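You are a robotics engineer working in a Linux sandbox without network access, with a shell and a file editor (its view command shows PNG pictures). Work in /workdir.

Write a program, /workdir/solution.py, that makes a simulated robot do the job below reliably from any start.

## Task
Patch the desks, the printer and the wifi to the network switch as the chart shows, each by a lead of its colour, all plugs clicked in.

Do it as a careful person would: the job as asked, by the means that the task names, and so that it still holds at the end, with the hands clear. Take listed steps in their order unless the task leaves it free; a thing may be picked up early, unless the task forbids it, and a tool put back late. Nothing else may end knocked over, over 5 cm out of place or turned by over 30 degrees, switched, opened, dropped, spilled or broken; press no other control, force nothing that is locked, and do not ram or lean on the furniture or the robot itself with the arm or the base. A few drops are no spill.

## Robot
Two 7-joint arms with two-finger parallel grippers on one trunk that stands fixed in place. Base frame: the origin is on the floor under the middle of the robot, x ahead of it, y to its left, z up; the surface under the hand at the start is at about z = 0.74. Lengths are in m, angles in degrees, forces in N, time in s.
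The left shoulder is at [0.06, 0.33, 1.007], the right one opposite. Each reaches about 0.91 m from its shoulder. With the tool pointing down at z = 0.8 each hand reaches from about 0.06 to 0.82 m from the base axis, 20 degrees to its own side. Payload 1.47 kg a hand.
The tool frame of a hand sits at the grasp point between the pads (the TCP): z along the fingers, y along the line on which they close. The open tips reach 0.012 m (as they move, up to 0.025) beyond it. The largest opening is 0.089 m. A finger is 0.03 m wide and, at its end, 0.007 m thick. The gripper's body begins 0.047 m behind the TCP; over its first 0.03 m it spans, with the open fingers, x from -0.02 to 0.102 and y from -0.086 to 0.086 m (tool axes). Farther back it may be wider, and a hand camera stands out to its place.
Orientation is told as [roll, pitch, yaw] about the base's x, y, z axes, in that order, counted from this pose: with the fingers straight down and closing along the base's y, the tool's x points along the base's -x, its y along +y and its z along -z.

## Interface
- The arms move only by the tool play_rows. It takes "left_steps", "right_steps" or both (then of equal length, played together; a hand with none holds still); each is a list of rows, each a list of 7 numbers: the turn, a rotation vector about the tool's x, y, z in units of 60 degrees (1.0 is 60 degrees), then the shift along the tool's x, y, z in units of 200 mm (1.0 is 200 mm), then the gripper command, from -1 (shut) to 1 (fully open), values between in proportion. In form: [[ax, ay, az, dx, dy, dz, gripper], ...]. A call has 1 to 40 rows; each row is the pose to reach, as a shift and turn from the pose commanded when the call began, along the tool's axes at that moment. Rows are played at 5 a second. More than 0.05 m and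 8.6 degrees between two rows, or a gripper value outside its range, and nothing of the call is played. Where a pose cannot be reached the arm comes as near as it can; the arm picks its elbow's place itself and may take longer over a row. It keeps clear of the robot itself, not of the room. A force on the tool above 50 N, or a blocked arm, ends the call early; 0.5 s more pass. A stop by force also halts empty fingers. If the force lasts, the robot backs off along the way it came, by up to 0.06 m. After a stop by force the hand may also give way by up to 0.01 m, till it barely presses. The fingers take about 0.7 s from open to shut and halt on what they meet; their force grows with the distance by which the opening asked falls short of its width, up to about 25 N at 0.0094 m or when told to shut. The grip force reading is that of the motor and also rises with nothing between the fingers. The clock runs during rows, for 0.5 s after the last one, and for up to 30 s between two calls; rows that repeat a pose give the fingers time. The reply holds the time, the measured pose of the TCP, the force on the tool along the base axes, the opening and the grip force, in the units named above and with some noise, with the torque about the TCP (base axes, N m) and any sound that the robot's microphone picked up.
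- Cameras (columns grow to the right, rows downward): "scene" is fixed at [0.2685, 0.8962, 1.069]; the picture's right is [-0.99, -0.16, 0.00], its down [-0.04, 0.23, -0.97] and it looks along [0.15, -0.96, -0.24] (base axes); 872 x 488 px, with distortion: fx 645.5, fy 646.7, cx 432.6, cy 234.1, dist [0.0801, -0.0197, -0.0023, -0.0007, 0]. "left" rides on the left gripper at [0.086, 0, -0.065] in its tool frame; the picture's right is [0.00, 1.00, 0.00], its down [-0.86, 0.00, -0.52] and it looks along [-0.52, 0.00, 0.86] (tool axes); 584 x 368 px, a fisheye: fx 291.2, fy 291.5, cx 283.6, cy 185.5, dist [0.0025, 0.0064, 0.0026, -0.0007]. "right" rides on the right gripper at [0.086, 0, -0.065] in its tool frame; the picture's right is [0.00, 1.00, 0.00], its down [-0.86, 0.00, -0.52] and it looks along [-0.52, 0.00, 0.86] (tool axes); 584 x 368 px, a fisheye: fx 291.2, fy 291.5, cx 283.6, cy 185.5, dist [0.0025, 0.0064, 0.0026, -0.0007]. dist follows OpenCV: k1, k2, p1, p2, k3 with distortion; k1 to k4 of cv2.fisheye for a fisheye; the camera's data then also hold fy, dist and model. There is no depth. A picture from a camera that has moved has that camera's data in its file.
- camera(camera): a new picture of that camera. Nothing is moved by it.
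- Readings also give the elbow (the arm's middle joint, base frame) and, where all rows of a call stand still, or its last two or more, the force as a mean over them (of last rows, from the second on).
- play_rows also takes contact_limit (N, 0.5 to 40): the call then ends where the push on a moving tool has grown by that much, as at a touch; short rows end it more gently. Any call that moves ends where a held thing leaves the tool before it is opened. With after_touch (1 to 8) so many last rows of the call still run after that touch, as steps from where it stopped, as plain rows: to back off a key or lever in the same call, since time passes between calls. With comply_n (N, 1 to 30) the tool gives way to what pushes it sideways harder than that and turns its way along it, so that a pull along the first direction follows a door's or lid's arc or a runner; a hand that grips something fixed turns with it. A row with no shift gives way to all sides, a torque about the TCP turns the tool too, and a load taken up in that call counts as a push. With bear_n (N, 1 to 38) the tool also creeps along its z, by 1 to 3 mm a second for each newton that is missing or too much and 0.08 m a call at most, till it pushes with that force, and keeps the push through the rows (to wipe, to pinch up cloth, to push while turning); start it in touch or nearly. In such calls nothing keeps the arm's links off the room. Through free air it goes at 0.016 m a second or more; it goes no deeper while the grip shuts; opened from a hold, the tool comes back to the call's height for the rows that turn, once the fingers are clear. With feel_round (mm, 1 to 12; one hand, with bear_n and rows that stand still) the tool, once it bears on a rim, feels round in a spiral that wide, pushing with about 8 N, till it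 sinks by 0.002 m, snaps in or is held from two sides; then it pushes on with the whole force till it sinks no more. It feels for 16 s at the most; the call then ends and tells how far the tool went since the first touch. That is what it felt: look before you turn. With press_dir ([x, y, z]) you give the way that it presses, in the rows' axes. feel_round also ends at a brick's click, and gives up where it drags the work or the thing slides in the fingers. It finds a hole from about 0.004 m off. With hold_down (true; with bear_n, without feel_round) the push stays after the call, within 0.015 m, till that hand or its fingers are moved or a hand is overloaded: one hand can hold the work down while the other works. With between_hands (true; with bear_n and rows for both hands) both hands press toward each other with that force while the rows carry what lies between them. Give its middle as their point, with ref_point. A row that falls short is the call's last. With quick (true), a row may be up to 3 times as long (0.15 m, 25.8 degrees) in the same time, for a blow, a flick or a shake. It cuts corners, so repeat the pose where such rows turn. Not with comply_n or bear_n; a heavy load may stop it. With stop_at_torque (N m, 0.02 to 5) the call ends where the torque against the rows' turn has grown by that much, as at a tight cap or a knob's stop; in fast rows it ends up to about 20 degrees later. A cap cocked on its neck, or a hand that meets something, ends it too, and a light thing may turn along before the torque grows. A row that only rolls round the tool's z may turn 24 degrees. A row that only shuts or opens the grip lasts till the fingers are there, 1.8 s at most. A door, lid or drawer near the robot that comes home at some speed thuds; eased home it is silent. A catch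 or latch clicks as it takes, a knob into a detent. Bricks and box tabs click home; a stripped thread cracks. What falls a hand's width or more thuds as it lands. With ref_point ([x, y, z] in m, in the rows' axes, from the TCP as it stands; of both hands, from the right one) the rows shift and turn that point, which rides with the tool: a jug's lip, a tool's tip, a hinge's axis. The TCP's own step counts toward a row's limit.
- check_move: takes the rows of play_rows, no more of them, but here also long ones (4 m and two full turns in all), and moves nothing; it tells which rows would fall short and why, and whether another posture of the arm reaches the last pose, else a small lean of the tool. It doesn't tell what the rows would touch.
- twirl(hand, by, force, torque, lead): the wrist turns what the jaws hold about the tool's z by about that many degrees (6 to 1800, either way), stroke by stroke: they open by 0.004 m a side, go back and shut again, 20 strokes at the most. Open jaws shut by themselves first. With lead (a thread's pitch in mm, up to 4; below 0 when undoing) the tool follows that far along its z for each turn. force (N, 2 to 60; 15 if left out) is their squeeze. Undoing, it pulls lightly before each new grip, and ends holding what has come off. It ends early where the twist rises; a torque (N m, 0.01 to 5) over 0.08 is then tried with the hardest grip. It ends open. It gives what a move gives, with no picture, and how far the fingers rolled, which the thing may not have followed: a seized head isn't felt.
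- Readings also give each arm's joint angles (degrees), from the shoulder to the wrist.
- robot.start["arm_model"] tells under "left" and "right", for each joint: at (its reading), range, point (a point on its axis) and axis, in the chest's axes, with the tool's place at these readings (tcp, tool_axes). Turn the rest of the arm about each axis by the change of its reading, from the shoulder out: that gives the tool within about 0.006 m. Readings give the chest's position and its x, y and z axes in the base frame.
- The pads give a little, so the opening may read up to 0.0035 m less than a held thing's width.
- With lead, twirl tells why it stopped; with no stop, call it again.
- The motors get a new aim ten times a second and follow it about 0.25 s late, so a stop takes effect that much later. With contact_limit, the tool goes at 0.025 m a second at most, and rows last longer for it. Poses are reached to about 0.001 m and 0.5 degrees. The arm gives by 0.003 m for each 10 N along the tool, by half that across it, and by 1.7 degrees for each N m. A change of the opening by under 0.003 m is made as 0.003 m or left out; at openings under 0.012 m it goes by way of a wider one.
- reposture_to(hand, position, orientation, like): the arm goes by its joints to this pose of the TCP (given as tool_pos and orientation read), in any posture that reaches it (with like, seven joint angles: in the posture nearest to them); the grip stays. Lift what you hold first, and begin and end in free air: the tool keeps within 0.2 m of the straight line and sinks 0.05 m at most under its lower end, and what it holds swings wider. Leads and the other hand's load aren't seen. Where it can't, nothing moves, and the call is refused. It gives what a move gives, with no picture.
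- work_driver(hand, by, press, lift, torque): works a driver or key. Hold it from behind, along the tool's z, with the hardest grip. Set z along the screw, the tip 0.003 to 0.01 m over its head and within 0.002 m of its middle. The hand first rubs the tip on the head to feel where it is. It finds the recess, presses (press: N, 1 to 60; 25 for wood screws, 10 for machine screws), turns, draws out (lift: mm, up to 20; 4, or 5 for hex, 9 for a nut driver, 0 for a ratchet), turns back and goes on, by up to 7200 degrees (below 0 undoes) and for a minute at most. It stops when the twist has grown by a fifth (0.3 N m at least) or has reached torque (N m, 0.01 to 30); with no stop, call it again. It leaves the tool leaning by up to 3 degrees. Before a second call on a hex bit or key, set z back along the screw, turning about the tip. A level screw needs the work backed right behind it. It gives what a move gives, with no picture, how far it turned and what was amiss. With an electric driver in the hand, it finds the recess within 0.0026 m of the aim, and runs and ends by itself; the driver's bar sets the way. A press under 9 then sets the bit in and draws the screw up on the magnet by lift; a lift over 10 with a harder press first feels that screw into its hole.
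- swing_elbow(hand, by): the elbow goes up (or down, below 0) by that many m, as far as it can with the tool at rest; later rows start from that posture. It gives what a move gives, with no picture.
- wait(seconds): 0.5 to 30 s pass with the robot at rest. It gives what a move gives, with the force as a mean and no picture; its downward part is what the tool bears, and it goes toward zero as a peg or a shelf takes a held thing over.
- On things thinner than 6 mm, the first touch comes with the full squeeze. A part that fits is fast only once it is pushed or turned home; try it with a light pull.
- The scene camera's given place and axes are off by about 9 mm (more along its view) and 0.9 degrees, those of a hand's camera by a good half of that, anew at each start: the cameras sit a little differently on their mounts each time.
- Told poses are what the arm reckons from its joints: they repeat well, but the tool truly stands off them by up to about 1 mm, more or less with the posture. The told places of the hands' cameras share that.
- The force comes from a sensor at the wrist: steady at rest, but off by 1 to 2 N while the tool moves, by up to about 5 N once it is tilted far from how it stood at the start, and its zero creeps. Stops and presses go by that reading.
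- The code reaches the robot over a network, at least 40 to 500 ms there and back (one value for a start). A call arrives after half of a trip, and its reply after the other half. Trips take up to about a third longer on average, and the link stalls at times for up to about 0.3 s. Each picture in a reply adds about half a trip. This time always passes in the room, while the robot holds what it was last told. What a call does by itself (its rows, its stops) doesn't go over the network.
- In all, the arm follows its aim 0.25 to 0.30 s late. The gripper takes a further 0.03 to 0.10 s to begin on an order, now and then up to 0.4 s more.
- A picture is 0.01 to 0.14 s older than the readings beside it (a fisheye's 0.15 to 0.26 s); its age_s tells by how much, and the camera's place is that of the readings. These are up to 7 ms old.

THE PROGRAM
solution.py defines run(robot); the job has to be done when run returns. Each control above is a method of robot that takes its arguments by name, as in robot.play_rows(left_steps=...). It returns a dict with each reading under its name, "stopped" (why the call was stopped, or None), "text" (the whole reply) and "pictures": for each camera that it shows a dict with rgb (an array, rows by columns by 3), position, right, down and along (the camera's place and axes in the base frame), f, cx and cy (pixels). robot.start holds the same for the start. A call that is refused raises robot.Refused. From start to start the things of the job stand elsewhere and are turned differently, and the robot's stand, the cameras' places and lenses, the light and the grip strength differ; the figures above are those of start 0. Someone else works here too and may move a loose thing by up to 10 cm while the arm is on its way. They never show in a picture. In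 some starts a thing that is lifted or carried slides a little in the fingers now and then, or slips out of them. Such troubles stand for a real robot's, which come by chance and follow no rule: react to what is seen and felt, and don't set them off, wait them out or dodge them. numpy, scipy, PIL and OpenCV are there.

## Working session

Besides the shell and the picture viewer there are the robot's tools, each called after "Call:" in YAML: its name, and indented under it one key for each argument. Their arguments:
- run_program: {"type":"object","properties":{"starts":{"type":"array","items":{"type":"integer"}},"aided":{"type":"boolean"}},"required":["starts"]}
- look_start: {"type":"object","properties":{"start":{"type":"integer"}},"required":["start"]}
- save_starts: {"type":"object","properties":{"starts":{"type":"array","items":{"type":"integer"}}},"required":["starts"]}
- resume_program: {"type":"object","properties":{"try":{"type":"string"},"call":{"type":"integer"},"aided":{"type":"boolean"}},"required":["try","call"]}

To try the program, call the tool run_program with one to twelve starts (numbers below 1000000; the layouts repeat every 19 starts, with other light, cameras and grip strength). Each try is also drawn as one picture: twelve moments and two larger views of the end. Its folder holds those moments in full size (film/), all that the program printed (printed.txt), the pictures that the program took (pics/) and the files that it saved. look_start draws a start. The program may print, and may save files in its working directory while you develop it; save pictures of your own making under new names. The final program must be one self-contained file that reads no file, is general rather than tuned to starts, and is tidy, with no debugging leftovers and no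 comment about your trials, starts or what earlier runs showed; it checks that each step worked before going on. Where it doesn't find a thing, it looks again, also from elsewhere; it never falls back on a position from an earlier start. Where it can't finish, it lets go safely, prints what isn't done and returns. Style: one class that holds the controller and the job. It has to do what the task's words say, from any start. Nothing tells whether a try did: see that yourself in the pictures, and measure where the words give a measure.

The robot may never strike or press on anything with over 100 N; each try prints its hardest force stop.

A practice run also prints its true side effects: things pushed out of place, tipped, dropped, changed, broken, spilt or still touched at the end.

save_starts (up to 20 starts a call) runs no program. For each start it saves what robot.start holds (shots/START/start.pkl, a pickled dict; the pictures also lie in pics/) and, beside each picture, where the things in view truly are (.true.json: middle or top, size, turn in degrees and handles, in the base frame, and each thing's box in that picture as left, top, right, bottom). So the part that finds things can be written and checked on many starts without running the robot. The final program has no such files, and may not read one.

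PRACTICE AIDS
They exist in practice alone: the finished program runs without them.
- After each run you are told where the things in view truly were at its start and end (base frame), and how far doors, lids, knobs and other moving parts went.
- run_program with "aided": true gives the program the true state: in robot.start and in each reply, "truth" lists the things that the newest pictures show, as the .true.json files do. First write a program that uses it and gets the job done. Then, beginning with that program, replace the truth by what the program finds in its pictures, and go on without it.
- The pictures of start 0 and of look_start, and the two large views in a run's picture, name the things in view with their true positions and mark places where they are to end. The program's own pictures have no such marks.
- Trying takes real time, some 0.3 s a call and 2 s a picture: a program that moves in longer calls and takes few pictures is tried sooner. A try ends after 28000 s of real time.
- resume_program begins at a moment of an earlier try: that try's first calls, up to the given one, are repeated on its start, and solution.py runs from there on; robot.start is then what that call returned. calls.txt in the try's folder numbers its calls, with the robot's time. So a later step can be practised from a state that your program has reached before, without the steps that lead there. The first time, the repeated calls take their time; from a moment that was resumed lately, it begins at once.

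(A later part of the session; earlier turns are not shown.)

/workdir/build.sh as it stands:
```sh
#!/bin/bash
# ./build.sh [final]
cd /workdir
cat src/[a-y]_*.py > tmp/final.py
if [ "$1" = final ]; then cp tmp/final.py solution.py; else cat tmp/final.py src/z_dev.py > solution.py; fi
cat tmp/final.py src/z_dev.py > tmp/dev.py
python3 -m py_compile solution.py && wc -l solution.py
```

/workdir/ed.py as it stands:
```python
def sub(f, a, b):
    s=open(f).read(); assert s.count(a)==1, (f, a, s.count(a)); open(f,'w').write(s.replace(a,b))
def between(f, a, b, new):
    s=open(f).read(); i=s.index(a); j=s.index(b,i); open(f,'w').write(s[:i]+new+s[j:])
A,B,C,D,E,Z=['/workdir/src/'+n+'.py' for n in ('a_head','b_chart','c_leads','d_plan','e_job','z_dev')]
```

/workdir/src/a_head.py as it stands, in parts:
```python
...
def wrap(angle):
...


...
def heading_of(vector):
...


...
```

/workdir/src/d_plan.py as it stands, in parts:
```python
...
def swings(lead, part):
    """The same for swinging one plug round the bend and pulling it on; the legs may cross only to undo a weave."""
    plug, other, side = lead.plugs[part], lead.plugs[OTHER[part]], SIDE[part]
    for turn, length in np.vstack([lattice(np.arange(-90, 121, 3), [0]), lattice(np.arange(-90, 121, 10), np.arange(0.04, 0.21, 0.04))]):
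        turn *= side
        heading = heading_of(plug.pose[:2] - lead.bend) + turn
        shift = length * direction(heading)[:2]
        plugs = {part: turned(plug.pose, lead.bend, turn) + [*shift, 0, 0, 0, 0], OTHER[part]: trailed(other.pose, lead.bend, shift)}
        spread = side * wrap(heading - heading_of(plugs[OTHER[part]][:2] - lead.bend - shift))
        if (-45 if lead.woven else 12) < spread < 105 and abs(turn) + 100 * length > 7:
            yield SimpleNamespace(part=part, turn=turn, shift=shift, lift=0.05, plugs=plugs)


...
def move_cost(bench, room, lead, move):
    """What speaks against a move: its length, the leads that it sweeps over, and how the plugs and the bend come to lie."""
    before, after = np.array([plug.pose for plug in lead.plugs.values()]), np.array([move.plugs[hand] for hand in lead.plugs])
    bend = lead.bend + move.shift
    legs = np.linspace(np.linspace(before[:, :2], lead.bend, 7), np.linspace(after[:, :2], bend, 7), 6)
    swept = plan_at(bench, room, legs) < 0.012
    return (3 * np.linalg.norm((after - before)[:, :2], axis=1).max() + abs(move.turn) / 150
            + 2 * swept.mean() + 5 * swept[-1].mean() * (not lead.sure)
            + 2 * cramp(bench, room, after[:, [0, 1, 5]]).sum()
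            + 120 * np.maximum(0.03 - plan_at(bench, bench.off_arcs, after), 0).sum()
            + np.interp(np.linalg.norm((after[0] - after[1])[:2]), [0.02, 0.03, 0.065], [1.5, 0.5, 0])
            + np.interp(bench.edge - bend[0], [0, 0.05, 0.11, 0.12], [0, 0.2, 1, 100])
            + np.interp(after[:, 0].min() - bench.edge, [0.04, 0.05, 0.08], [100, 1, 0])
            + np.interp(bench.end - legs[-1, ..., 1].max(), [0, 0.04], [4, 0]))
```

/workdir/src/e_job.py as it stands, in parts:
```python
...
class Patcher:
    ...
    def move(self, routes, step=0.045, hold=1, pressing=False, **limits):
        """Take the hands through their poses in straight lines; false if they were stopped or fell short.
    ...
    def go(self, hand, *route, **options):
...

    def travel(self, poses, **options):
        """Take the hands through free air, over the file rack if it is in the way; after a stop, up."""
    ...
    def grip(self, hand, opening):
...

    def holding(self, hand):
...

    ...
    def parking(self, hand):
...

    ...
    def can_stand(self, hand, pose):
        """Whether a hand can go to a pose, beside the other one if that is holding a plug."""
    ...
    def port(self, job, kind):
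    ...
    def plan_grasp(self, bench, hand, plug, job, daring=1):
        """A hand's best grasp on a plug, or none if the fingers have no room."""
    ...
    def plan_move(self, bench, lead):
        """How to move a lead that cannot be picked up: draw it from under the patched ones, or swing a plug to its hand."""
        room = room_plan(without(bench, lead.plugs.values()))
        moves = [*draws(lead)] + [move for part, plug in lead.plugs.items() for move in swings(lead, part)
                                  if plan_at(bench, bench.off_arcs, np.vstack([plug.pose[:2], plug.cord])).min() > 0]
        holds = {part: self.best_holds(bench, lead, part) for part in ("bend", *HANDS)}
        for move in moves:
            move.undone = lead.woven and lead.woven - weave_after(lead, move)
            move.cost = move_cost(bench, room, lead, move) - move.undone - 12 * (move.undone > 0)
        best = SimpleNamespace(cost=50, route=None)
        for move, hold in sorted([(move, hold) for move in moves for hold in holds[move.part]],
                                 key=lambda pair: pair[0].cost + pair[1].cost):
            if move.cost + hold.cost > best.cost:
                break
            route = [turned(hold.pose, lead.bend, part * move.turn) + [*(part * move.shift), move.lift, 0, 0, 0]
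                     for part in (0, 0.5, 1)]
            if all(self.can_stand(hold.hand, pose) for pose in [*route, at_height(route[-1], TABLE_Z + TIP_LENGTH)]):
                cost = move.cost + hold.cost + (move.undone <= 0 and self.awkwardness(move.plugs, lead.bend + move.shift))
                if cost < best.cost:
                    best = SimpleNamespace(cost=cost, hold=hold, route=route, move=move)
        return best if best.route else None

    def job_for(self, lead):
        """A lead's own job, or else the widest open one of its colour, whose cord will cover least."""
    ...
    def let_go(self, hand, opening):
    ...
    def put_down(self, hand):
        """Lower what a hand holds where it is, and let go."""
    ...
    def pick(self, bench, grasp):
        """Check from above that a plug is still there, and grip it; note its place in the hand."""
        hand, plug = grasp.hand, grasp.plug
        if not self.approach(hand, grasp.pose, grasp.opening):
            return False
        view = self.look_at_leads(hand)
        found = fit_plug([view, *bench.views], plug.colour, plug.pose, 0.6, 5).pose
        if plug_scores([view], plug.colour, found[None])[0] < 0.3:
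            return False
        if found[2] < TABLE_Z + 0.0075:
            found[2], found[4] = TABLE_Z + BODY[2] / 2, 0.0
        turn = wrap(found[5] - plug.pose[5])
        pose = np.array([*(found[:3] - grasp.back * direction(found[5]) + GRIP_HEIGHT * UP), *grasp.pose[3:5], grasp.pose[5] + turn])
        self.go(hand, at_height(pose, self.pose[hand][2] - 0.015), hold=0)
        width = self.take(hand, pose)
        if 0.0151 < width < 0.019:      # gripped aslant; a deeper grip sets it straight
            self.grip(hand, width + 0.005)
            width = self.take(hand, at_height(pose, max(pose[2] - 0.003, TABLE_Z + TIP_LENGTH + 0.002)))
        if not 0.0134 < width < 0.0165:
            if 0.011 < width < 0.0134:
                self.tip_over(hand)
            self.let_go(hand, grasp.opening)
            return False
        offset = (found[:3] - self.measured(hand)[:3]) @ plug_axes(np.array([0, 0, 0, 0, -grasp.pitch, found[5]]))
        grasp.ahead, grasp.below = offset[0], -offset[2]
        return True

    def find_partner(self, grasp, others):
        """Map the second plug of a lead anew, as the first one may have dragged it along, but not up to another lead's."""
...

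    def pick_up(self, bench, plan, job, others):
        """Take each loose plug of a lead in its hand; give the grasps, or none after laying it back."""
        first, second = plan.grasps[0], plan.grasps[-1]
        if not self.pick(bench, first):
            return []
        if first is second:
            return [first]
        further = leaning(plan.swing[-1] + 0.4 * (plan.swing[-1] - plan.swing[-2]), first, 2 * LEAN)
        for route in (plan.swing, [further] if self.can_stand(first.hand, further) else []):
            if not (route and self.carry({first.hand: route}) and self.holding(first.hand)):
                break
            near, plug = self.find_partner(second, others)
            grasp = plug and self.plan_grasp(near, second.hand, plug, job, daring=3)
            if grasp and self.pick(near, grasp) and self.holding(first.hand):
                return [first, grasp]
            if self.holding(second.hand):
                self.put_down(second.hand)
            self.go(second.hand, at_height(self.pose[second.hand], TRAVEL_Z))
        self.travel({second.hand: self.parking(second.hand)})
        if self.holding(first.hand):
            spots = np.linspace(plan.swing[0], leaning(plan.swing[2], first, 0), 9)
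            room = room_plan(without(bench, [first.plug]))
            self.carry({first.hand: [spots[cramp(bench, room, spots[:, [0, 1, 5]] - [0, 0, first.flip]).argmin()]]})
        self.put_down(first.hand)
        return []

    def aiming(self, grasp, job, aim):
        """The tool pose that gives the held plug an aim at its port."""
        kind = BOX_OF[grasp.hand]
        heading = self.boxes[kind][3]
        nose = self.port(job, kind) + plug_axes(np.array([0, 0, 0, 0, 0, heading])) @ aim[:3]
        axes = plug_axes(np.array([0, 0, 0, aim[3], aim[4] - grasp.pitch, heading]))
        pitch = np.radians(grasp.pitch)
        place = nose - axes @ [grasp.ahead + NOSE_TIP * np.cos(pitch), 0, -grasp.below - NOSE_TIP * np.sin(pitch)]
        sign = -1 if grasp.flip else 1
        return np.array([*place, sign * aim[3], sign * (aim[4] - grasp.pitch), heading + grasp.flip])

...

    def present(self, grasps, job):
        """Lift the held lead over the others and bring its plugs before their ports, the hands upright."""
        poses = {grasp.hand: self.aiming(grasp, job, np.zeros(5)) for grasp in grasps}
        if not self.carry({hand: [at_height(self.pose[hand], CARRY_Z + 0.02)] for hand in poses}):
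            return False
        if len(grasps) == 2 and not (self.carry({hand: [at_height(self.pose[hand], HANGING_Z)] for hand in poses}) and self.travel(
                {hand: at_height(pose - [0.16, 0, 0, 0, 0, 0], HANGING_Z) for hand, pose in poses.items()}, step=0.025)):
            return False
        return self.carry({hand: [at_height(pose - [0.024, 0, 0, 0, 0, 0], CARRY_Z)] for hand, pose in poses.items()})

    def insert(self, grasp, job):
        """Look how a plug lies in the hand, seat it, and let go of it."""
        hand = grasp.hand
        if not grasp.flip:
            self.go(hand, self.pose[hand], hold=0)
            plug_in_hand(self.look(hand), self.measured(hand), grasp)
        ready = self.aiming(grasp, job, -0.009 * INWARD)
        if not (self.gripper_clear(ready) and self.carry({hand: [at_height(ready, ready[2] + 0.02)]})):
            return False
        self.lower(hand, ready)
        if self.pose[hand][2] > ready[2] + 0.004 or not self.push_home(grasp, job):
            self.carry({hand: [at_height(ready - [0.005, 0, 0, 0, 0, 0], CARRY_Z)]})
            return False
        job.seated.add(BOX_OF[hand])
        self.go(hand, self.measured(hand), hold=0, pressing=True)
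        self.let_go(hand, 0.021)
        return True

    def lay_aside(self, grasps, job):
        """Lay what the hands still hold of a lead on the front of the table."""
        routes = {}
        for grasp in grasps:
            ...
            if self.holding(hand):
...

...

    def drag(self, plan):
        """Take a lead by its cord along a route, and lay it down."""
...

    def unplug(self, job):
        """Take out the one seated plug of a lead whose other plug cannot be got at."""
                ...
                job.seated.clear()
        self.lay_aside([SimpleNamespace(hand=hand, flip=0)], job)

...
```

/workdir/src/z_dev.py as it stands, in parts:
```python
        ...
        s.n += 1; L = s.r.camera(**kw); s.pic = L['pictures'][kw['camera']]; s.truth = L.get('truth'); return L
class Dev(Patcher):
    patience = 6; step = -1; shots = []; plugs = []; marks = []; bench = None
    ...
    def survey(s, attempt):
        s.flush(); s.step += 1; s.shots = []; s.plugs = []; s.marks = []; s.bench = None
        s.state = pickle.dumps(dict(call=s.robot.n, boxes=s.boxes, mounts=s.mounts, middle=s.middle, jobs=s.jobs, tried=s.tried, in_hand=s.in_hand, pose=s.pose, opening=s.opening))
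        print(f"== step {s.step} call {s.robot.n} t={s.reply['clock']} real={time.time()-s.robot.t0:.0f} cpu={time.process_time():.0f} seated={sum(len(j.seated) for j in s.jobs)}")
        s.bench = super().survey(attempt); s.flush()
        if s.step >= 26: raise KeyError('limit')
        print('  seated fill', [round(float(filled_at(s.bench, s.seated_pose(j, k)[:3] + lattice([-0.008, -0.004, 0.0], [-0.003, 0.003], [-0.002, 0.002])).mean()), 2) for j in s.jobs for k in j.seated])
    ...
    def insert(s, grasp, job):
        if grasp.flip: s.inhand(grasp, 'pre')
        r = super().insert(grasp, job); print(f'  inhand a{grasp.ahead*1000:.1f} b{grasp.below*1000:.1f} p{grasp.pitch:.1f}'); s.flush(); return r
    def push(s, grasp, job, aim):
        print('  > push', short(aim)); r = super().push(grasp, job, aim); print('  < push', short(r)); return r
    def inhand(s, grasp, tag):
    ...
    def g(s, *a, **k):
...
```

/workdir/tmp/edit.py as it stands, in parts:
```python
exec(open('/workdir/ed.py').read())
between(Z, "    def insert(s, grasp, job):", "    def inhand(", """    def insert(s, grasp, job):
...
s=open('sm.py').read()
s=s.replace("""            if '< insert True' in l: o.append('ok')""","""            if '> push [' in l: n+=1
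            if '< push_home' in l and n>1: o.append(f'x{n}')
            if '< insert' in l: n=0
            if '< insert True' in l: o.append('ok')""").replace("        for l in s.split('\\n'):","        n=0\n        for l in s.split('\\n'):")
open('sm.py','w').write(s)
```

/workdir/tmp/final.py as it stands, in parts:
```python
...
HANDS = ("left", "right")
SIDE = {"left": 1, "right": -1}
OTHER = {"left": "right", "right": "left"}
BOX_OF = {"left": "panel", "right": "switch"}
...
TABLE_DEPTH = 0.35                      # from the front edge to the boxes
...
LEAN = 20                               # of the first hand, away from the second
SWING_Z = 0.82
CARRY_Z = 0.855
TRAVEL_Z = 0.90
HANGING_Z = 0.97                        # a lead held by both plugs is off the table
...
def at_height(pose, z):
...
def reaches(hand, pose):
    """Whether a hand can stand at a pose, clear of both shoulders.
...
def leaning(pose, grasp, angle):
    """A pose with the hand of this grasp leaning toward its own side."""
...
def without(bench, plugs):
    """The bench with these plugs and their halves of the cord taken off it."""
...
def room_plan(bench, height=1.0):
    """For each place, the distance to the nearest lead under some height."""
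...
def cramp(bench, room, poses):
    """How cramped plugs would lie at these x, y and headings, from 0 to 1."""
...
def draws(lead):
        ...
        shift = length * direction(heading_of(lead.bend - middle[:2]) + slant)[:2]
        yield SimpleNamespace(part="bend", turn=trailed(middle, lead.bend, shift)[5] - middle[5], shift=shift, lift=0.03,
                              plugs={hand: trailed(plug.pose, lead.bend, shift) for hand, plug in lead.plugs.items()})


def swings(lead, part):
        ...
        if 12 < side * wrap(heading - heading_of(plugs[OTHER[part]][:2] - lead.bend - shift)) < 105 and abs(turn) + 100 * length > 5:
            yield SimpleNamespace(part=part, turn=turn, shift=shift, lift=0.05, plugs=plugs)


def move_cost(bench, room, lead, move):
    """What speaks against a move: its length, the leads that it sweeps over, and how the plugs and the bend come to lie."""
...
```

View /workdir/tmp/a.png

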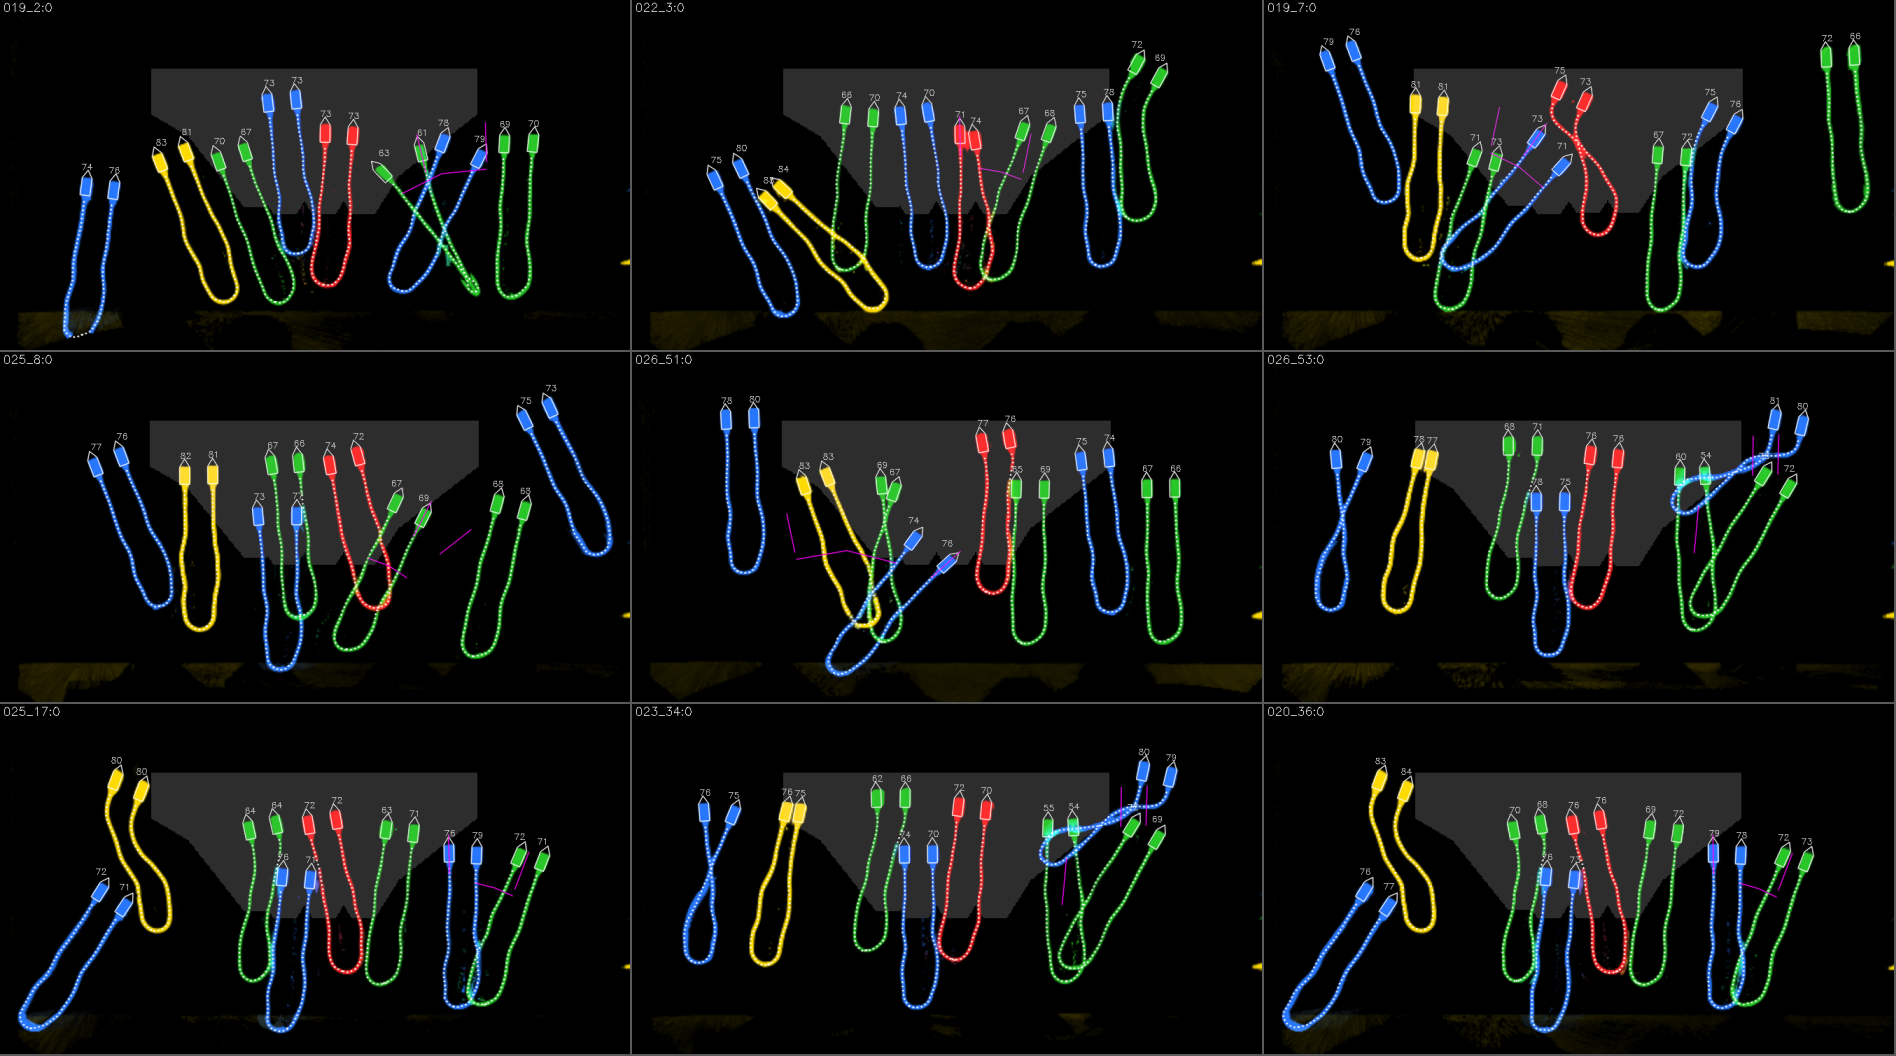

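```bash
cd /workdir && python3 - <<'E'
exec(open('/workdir/ed.py').read())
sub(D,'''yield SimpleNamespace(part=part, turn=turn, shift=shift, lift=0.05, plugs=plugs)''','''yield SimpleNamespace(part=part, turn=turn, shift=shift, lift=0.05, plugs=plugs, cost=4 * (spread < 12))''')
sub(D,'''shift=shift, lift=0.03,
''','''shift=shift, lift=0.03, cost=0,
''')
sub(E,'move.cost = move_cost(bench, room, lead, move) - move.undone','move.cost += move_cost(bench, room, lead, move) - move.undone')
sub(E,'''        grasp.ahead, grasp.below = offset[0], -offset[2]
''','''        grasp.ahead, grasp.below, grasp.rests = offset[0], -offset[2], [at_height(pose, SWING_Z)]
''')
between(E,'    def pick_up(self, bench, plan, job, others):','    def aiming(self','''    def pick_up(self, bench, plan, job, others):
        """Take each loose plug of a lead in its hand; give the grasps that were made."""
        first, second = plan.grasps[0], plan.grasps[-1]
        if not self.pick(bench, first):
            return []
        if first is second:
            return [first]
        first.rests = np.linspace(plan.swing[0], leaning(plan.swing[2], first, 0), 9)
        further = leaning(plan.swing[-1] + 0.4 * (plan.swing[-1] - plan.swing[-2]), first, 2 * LEAN)
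        for route in (plan.swing, [further] if self.can_stand(first.hand, further) else []):
            if not (route and self.carry({first.hand: route}) and self.holding(first.hand)):
                break
            near, plug = self.find_partner(second, others)
            grasp = plug and self.plan_grasp(near, second.hand, plug, job, daring=3)
            if grasp and self.pick(near, grasp):
                return [first, grasp]
            self.go(second.hand, at_height(self.pose[second.hand], TRAVEL_Z))
        return [first]

''')
between(E,'    def present(self, grasps, job):','    def insert(self','''    def present(self, grasps, job):
        """Lift the held lead, away from the table's edge and over the others, and bring its plugs before their ports."""
        poses = {grasp.hand: self.aiming(grasp, job, np.zeros(5)) for grasp in grasps}
        inward = max(0, *(self.middle[0] - TABLE_DEPTH + 0.13 - self.pose[hand][0] for hand in poses))
        if not (all(map(self.holding, poses)) and self.carry({
                hand: [at_height(self.pose[hand], SWING_Z + 0.015), at_height(self.pose[hand], TRAVEL_Z) + [inward, 0, 0, 0, 0, 0]]
                for hand in poses})):
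            return False
        if len(grasps) == 2 and not (self.carry({hand: [at_height(self.pose[hand], HANGING_Z)] for hand in poses}) and self.travel(
                {hand: at_height(pose - [0.16, 0, 0, 0, 0, 0], HANGING_Z) for hand, pose in poses.items()}, step=0.025)):
            return False
        return self.carry({hand: [at_height(pose - [0.024, 0, 0, 0, 0, 0], CARRY_Z)] for hand, pose in poses.items()})

''')
between(E,'    def lay_aside(self, grasps, job):','    def drag(self','''    def front_rests(self, grasp, job):
        """Poses over the front of the table to which a held plug can go with its lead's other end seated."""
        hand, side = grasp.hand, SIDE[grasp.hand]
        poses = [np.array([self.middle[0] - 0.255, self.port(job, BOX_OF[OTHER[hand]])[1] + side * aside, SWING_Z,
                           0, 0, side * 60 + grasp.flip]) for aside in np.linspace(0.12, 0.26, 8)]
        return [pose for pose in poses if reaches(hand, pose)] or poses[-1:]

    def lay_aside(self, bench, grasps):
        """Take the empty hands away and lay each plug that is still held on the roomiest of its resting places."""
        for hand in HANDS:
            if not self.holding(hand):
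                self.let_go(hand, 0.021)
                self.go(hand, at_height(self.pose[hand], max(self.pose[hand][2], TRAVEL_Z)), hold=0)
                self.travel({hand: self.parking(hand)})
        held, room, routes = [grasp for grasp in grasps if self.holding(grasp.hand)], room_plan(bench), {}
        for grasp in held:
            start = self.pose[grasp.hand]
            rest = grasp.rests[cramp(bench, room, np.array(grasp.rests)[:, [0, 1, 5]] - [0, 0, grasp.flip]).argmin()]
            routes[grasp.hand] = [*(at_height(pose, HANGING_Z if len(held) == 2 else start[2]) for pose in (start, rest)), rest]
        if routes and not self.carry(routes):
            self.carry({hand: route[-1:] for hand, route in routes.items()})
        for hand in routes:
            self.put_down(hand)

    def patch_lead(self, bench, lead, leads):
        """Take a lead up by its plugs and seat them."""
        job = self.job_for(lead)
        others = [plug for other in leads if other is not lead for plug in other.plugs.values()]
        grasps = self.pick_up(bench, lead.pickup, job, others)
        if len(grasps) == len(lead.plugs) and self.present(grasps, job):
            for grasp in grasps:
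                if not (all(self.holding(g.hand) or BOX_OF[g.hand] in job.seated for g in grasps) and self.insert(grasp, job)):
                    break
        if len(job.seated) == 2:
            self.in_hand = None
            return
        self.tried += [grasp.pose[:2] for grasp in lead.pickup.grasps]
        for grasp in grasps if job.seated else ():
            grasp.rests = self.front_rests(grasp, job)
        self.lay_aside(without(bench, lead.plugs.values()), grasps)

''')
sub(E,'def unplug(self, job):','def unplug(self, bench, job):')
sub(E,'''        self.lay_aside([SimpleNamespace(hand=hand, flip=0)], job)''','''        grasp = SimpleNamespace(hand=hand, flip=0)
        grasp.rests = self.front_rests(grasp, job)
        if job.seated:
            self.grip(hand, 0.021)
        self.lay_aside(bench, [grasp])''')
sub(Z,'if s.step >= 26:','if s.step >= (16 if DROPS else 32):')
sub(Z,'class Dev(Patcher):','''DROPS = os.getcwd().split('start')[-1].isdigit() and 1900 <= int(os.getcwd().split('start')[-1]) < 3800
class Dev(Patcher):
    patches = 0; stage = None
    def drop(s, hand):
        print('  DROP', hand, 'left the tool'); s.grip(hand, 0.04); s.go(hand, s.pose[hand] + [0, 0, 0.01, 0, 0, 0]); s.grip(hand, 0.0)
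    def present(s, grasps, job):
        s.patches += 1; s.kind = (s.patches // 2 + int(os.getcwd().split('start')[-1])) % 4 if DROPS and s.patches % 2 and len(grasps) == 2 else None
        s.stage = 0; s.victim = grasps[-1].hand
        try: return super().present(grasps, job)
        finally: s.stage = None
    def carry(s, routes):
        r = super().carry(routes)
        if s.stage is not None:
            s.stage += 1
            if s.kind == s.stage - 1 < 3: s.drop(s.victim); return False
        return r''')
sub(Z,'''r = super().insert(grasp, job); print(''','''r = super().insert(grasp, job)
        if s.kind == 3 and grasp.hand != s.victim: s.drop(s.victim)
        print(''')
E
sed -i 's/tried=s.tried, in_hand/patience=s.patience, tried=s.tried, in_hand/' src/z_dev.py
./build.sh; python3 -m pyflakes tmp/final.py 2>/dev/null; sed -n '/def advance/,/def patch(/p' src/e_job.py; python3 t30.py 3 0.6 019_2:0 019_7:0 025_8:0 026_50:10 026_50:12 026_53:13 026_53:19 026_48:16 026_48:17 026_52:8 026_52:12 026_38:3 > tmp/o.txt; grep -E "###|under|PATCH|DRAG|time" tmp/o.txt | sed 's/{hold.*) cost/cost/; s/PRED.*//; s/{grasps.*//' | paste - - - -
```

```text
1763 solution.py
    def advance(self, bench):
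        """Patch a lead, or bring one to where that can be done; false if there is no way."""
        leads = [lead for lead in self.find_leads(bench) if self.job_for(lead)]
        options = []
        for lead in self.rank(bench, leads):
            if options and lead.cost > min(options)[0] and not lead.woven:
                continue
            if lead.pickup:
                options.append((lead.cost, len(options), functools.partial(self.patch_lead, bench, lead, leads)))
            elif lead.job:
                options.append((lead.cost, len(options), functools.partial(self.unplug, bench, lead.job)))
            if (lead.woven or not lead.pickup) and not lead.job and (plan := self.plan_move(bench, lead)):
                options.append((lead.cost + plan.cost, len(options), functools.partial(self.drag, plan)))
        if options:
            min(options)[2]()
        return bool(options)

    def patch(self):
### 019_2:0	  under b-0.08/g:12o69,19u14,58u23,61o57 WOVEN	  DRAG unweavel green cost=-10.4500} 	time 12.5
### 019_7:0	  under b0.28/g:22u71,35o23,38o27,48o56 WOVEN	  DRAG unweaver green cost=-10.8132} 	time 12.8
### 025_8:0	  under b0.16/g:56u42 g0.05/r:10o60,24o31,56u41,61o47 WOVEN	  DRAG unweavel green cost=-10.4057} 	time 9.8
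### 026_50:10	  under y0.34/b:7u65,15u21,61u31,71u57	  DRAG draw blue cost=4.1908} 	time 4.3
### 026_50:12	  under y0.11/b:11u82,17u4,62u10,70u78	  PATCH blue {'panel': 1, 'switch': 0} 	time 3.9
### 026_53:13	  under g0.03/g:42u37,54u26,56u24,61u18,61u19,62u17,62u18,63u17,67u12,70u10,73u7	  DRAG draw green cost=3.0242} 	time 7.9
### 026_53:19	  under g-0.08/g:9u15,9u71	  DRAG swingl green cost=4.3763} 	time 7.0
### 026_48:16	  under	  DRAG draw blue cost=2.9137} 	time 3.4
### 026_48:17	  under	  DRAG draw blue cost=3.4729} 	time 3.0
### 026_52:8	  under	  DRAG draw red cost=4.2891} 	time 7.1
### 026_52:12	  under	  DRAG draw green cost=2.5591} 	time 4.2
### 026_38:3	  under y0.41/b:24o64,30o21,46o30,55o58	  PATCH yellow {'panel': 6, 'switch': 7} 	time 9.3
```

View /workdir/tmp/a.png

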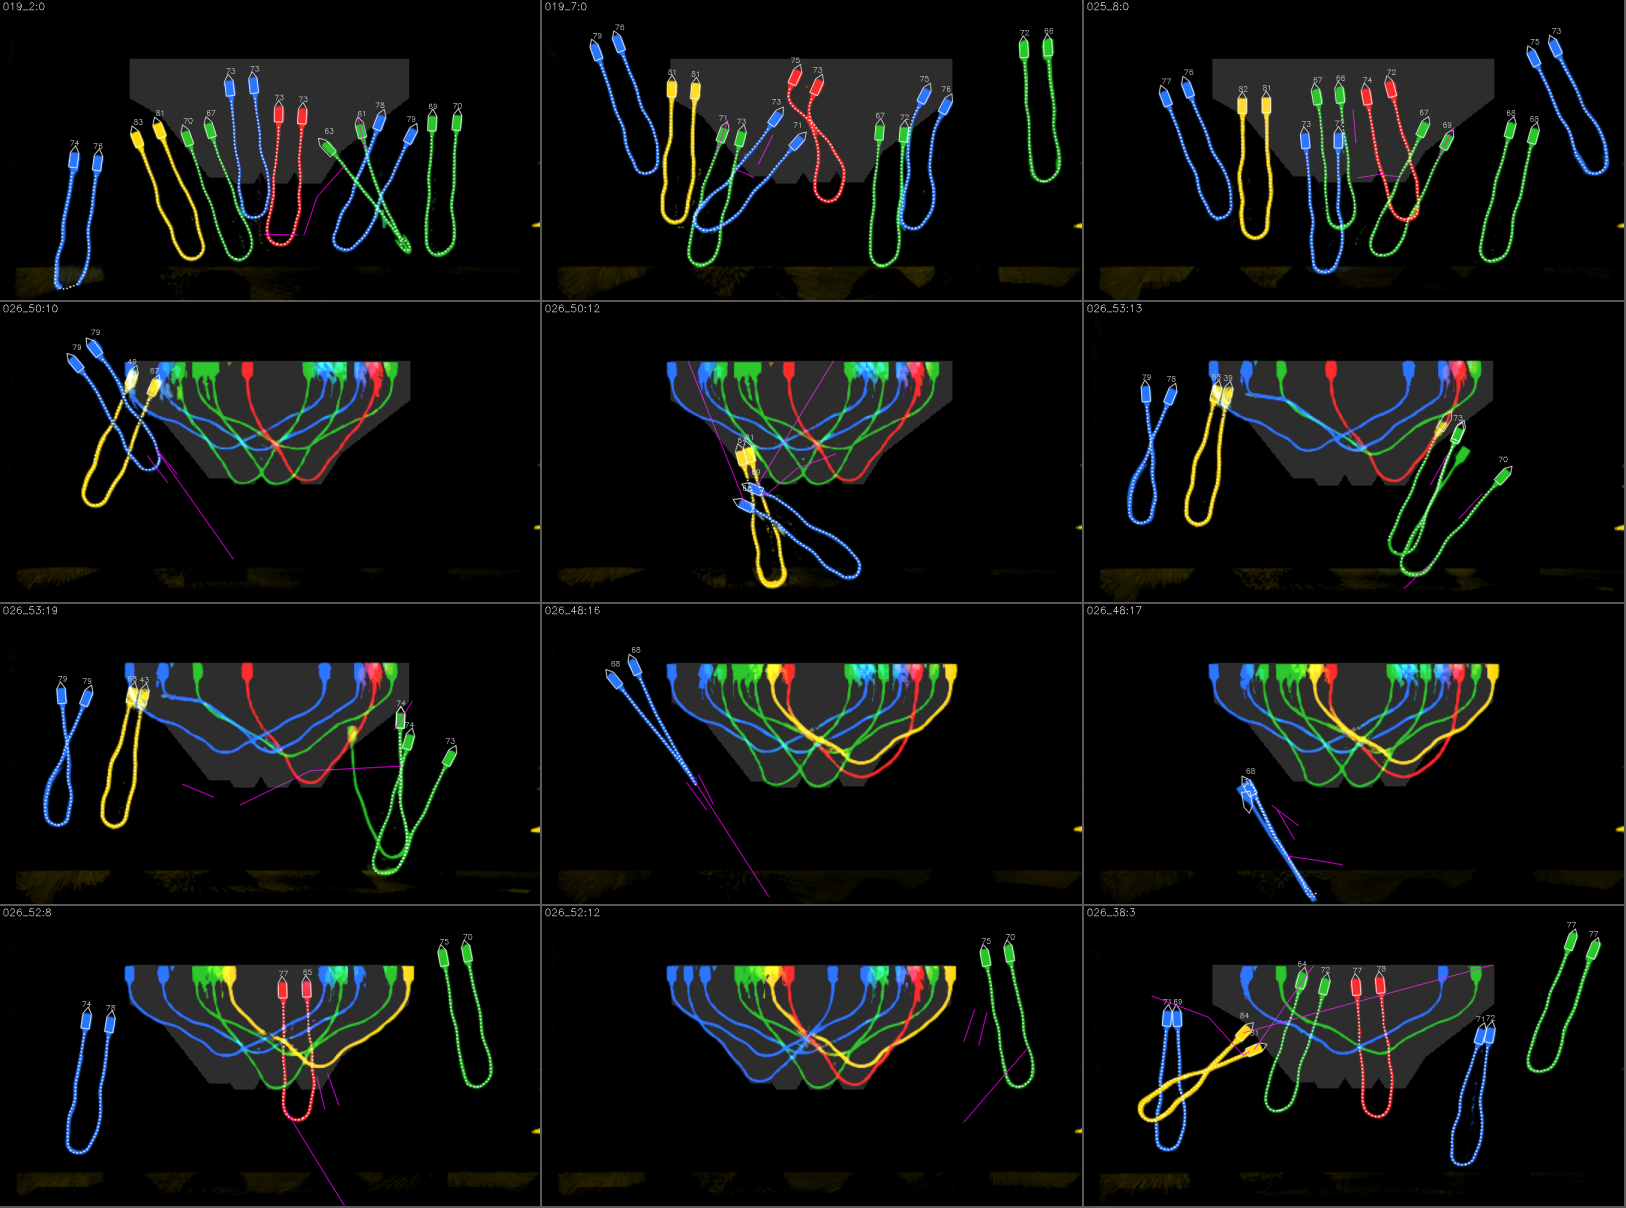

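```bash
cd /workdir && python3 - <<'E'
exec(open('/workdir/ed.py').read())
sub(D,'''np.interp(np.linalg.norm((after[0] - after[1])[:2]), [0.02, 0.03, 0.065], [1.5, 0.5, 0])''','''np.interp(abs(wrap(np.ptp(heading_of((after[:, :2] - bend).T)))), [4, 8.5, 18], [3, 0.5, 0])''')
sub(D,'''        if (-45 if lead.woven else 12) < spread < 105 and abs(turn) + 100 * length > 7:''','''        if (-45 if lead.woven else 12) < spread < 105 and abs(turn) + 100 * length > 7 and plug is not other:''')
E
./build.sh; python3 t30.py 3 0.6 026_53:19 026_48:17 026_38:8 > tmp/o.txt; grep -E "###|under|PATCH|DRAG|time" tmp/o.txt | sed 's/{hold.*) cost/cost/; s/PRED.*//; s/{grasps.*//' | paste - - - -; rm -rf old/src_027; cp -r src old/src_027
```

```text
1763 solution.py
### 026_53:19	  under g-0.08/g:9u15,9u71	  DRAG draw green cost=7.1384} 	time 8.6
### 026_48:17	  under	  DRAG swingl blue cost=4.7408} 	time 3.5
### 026_38:8	  under	  DRAG swingr blue cost=1.1578} 	time 9.6
```

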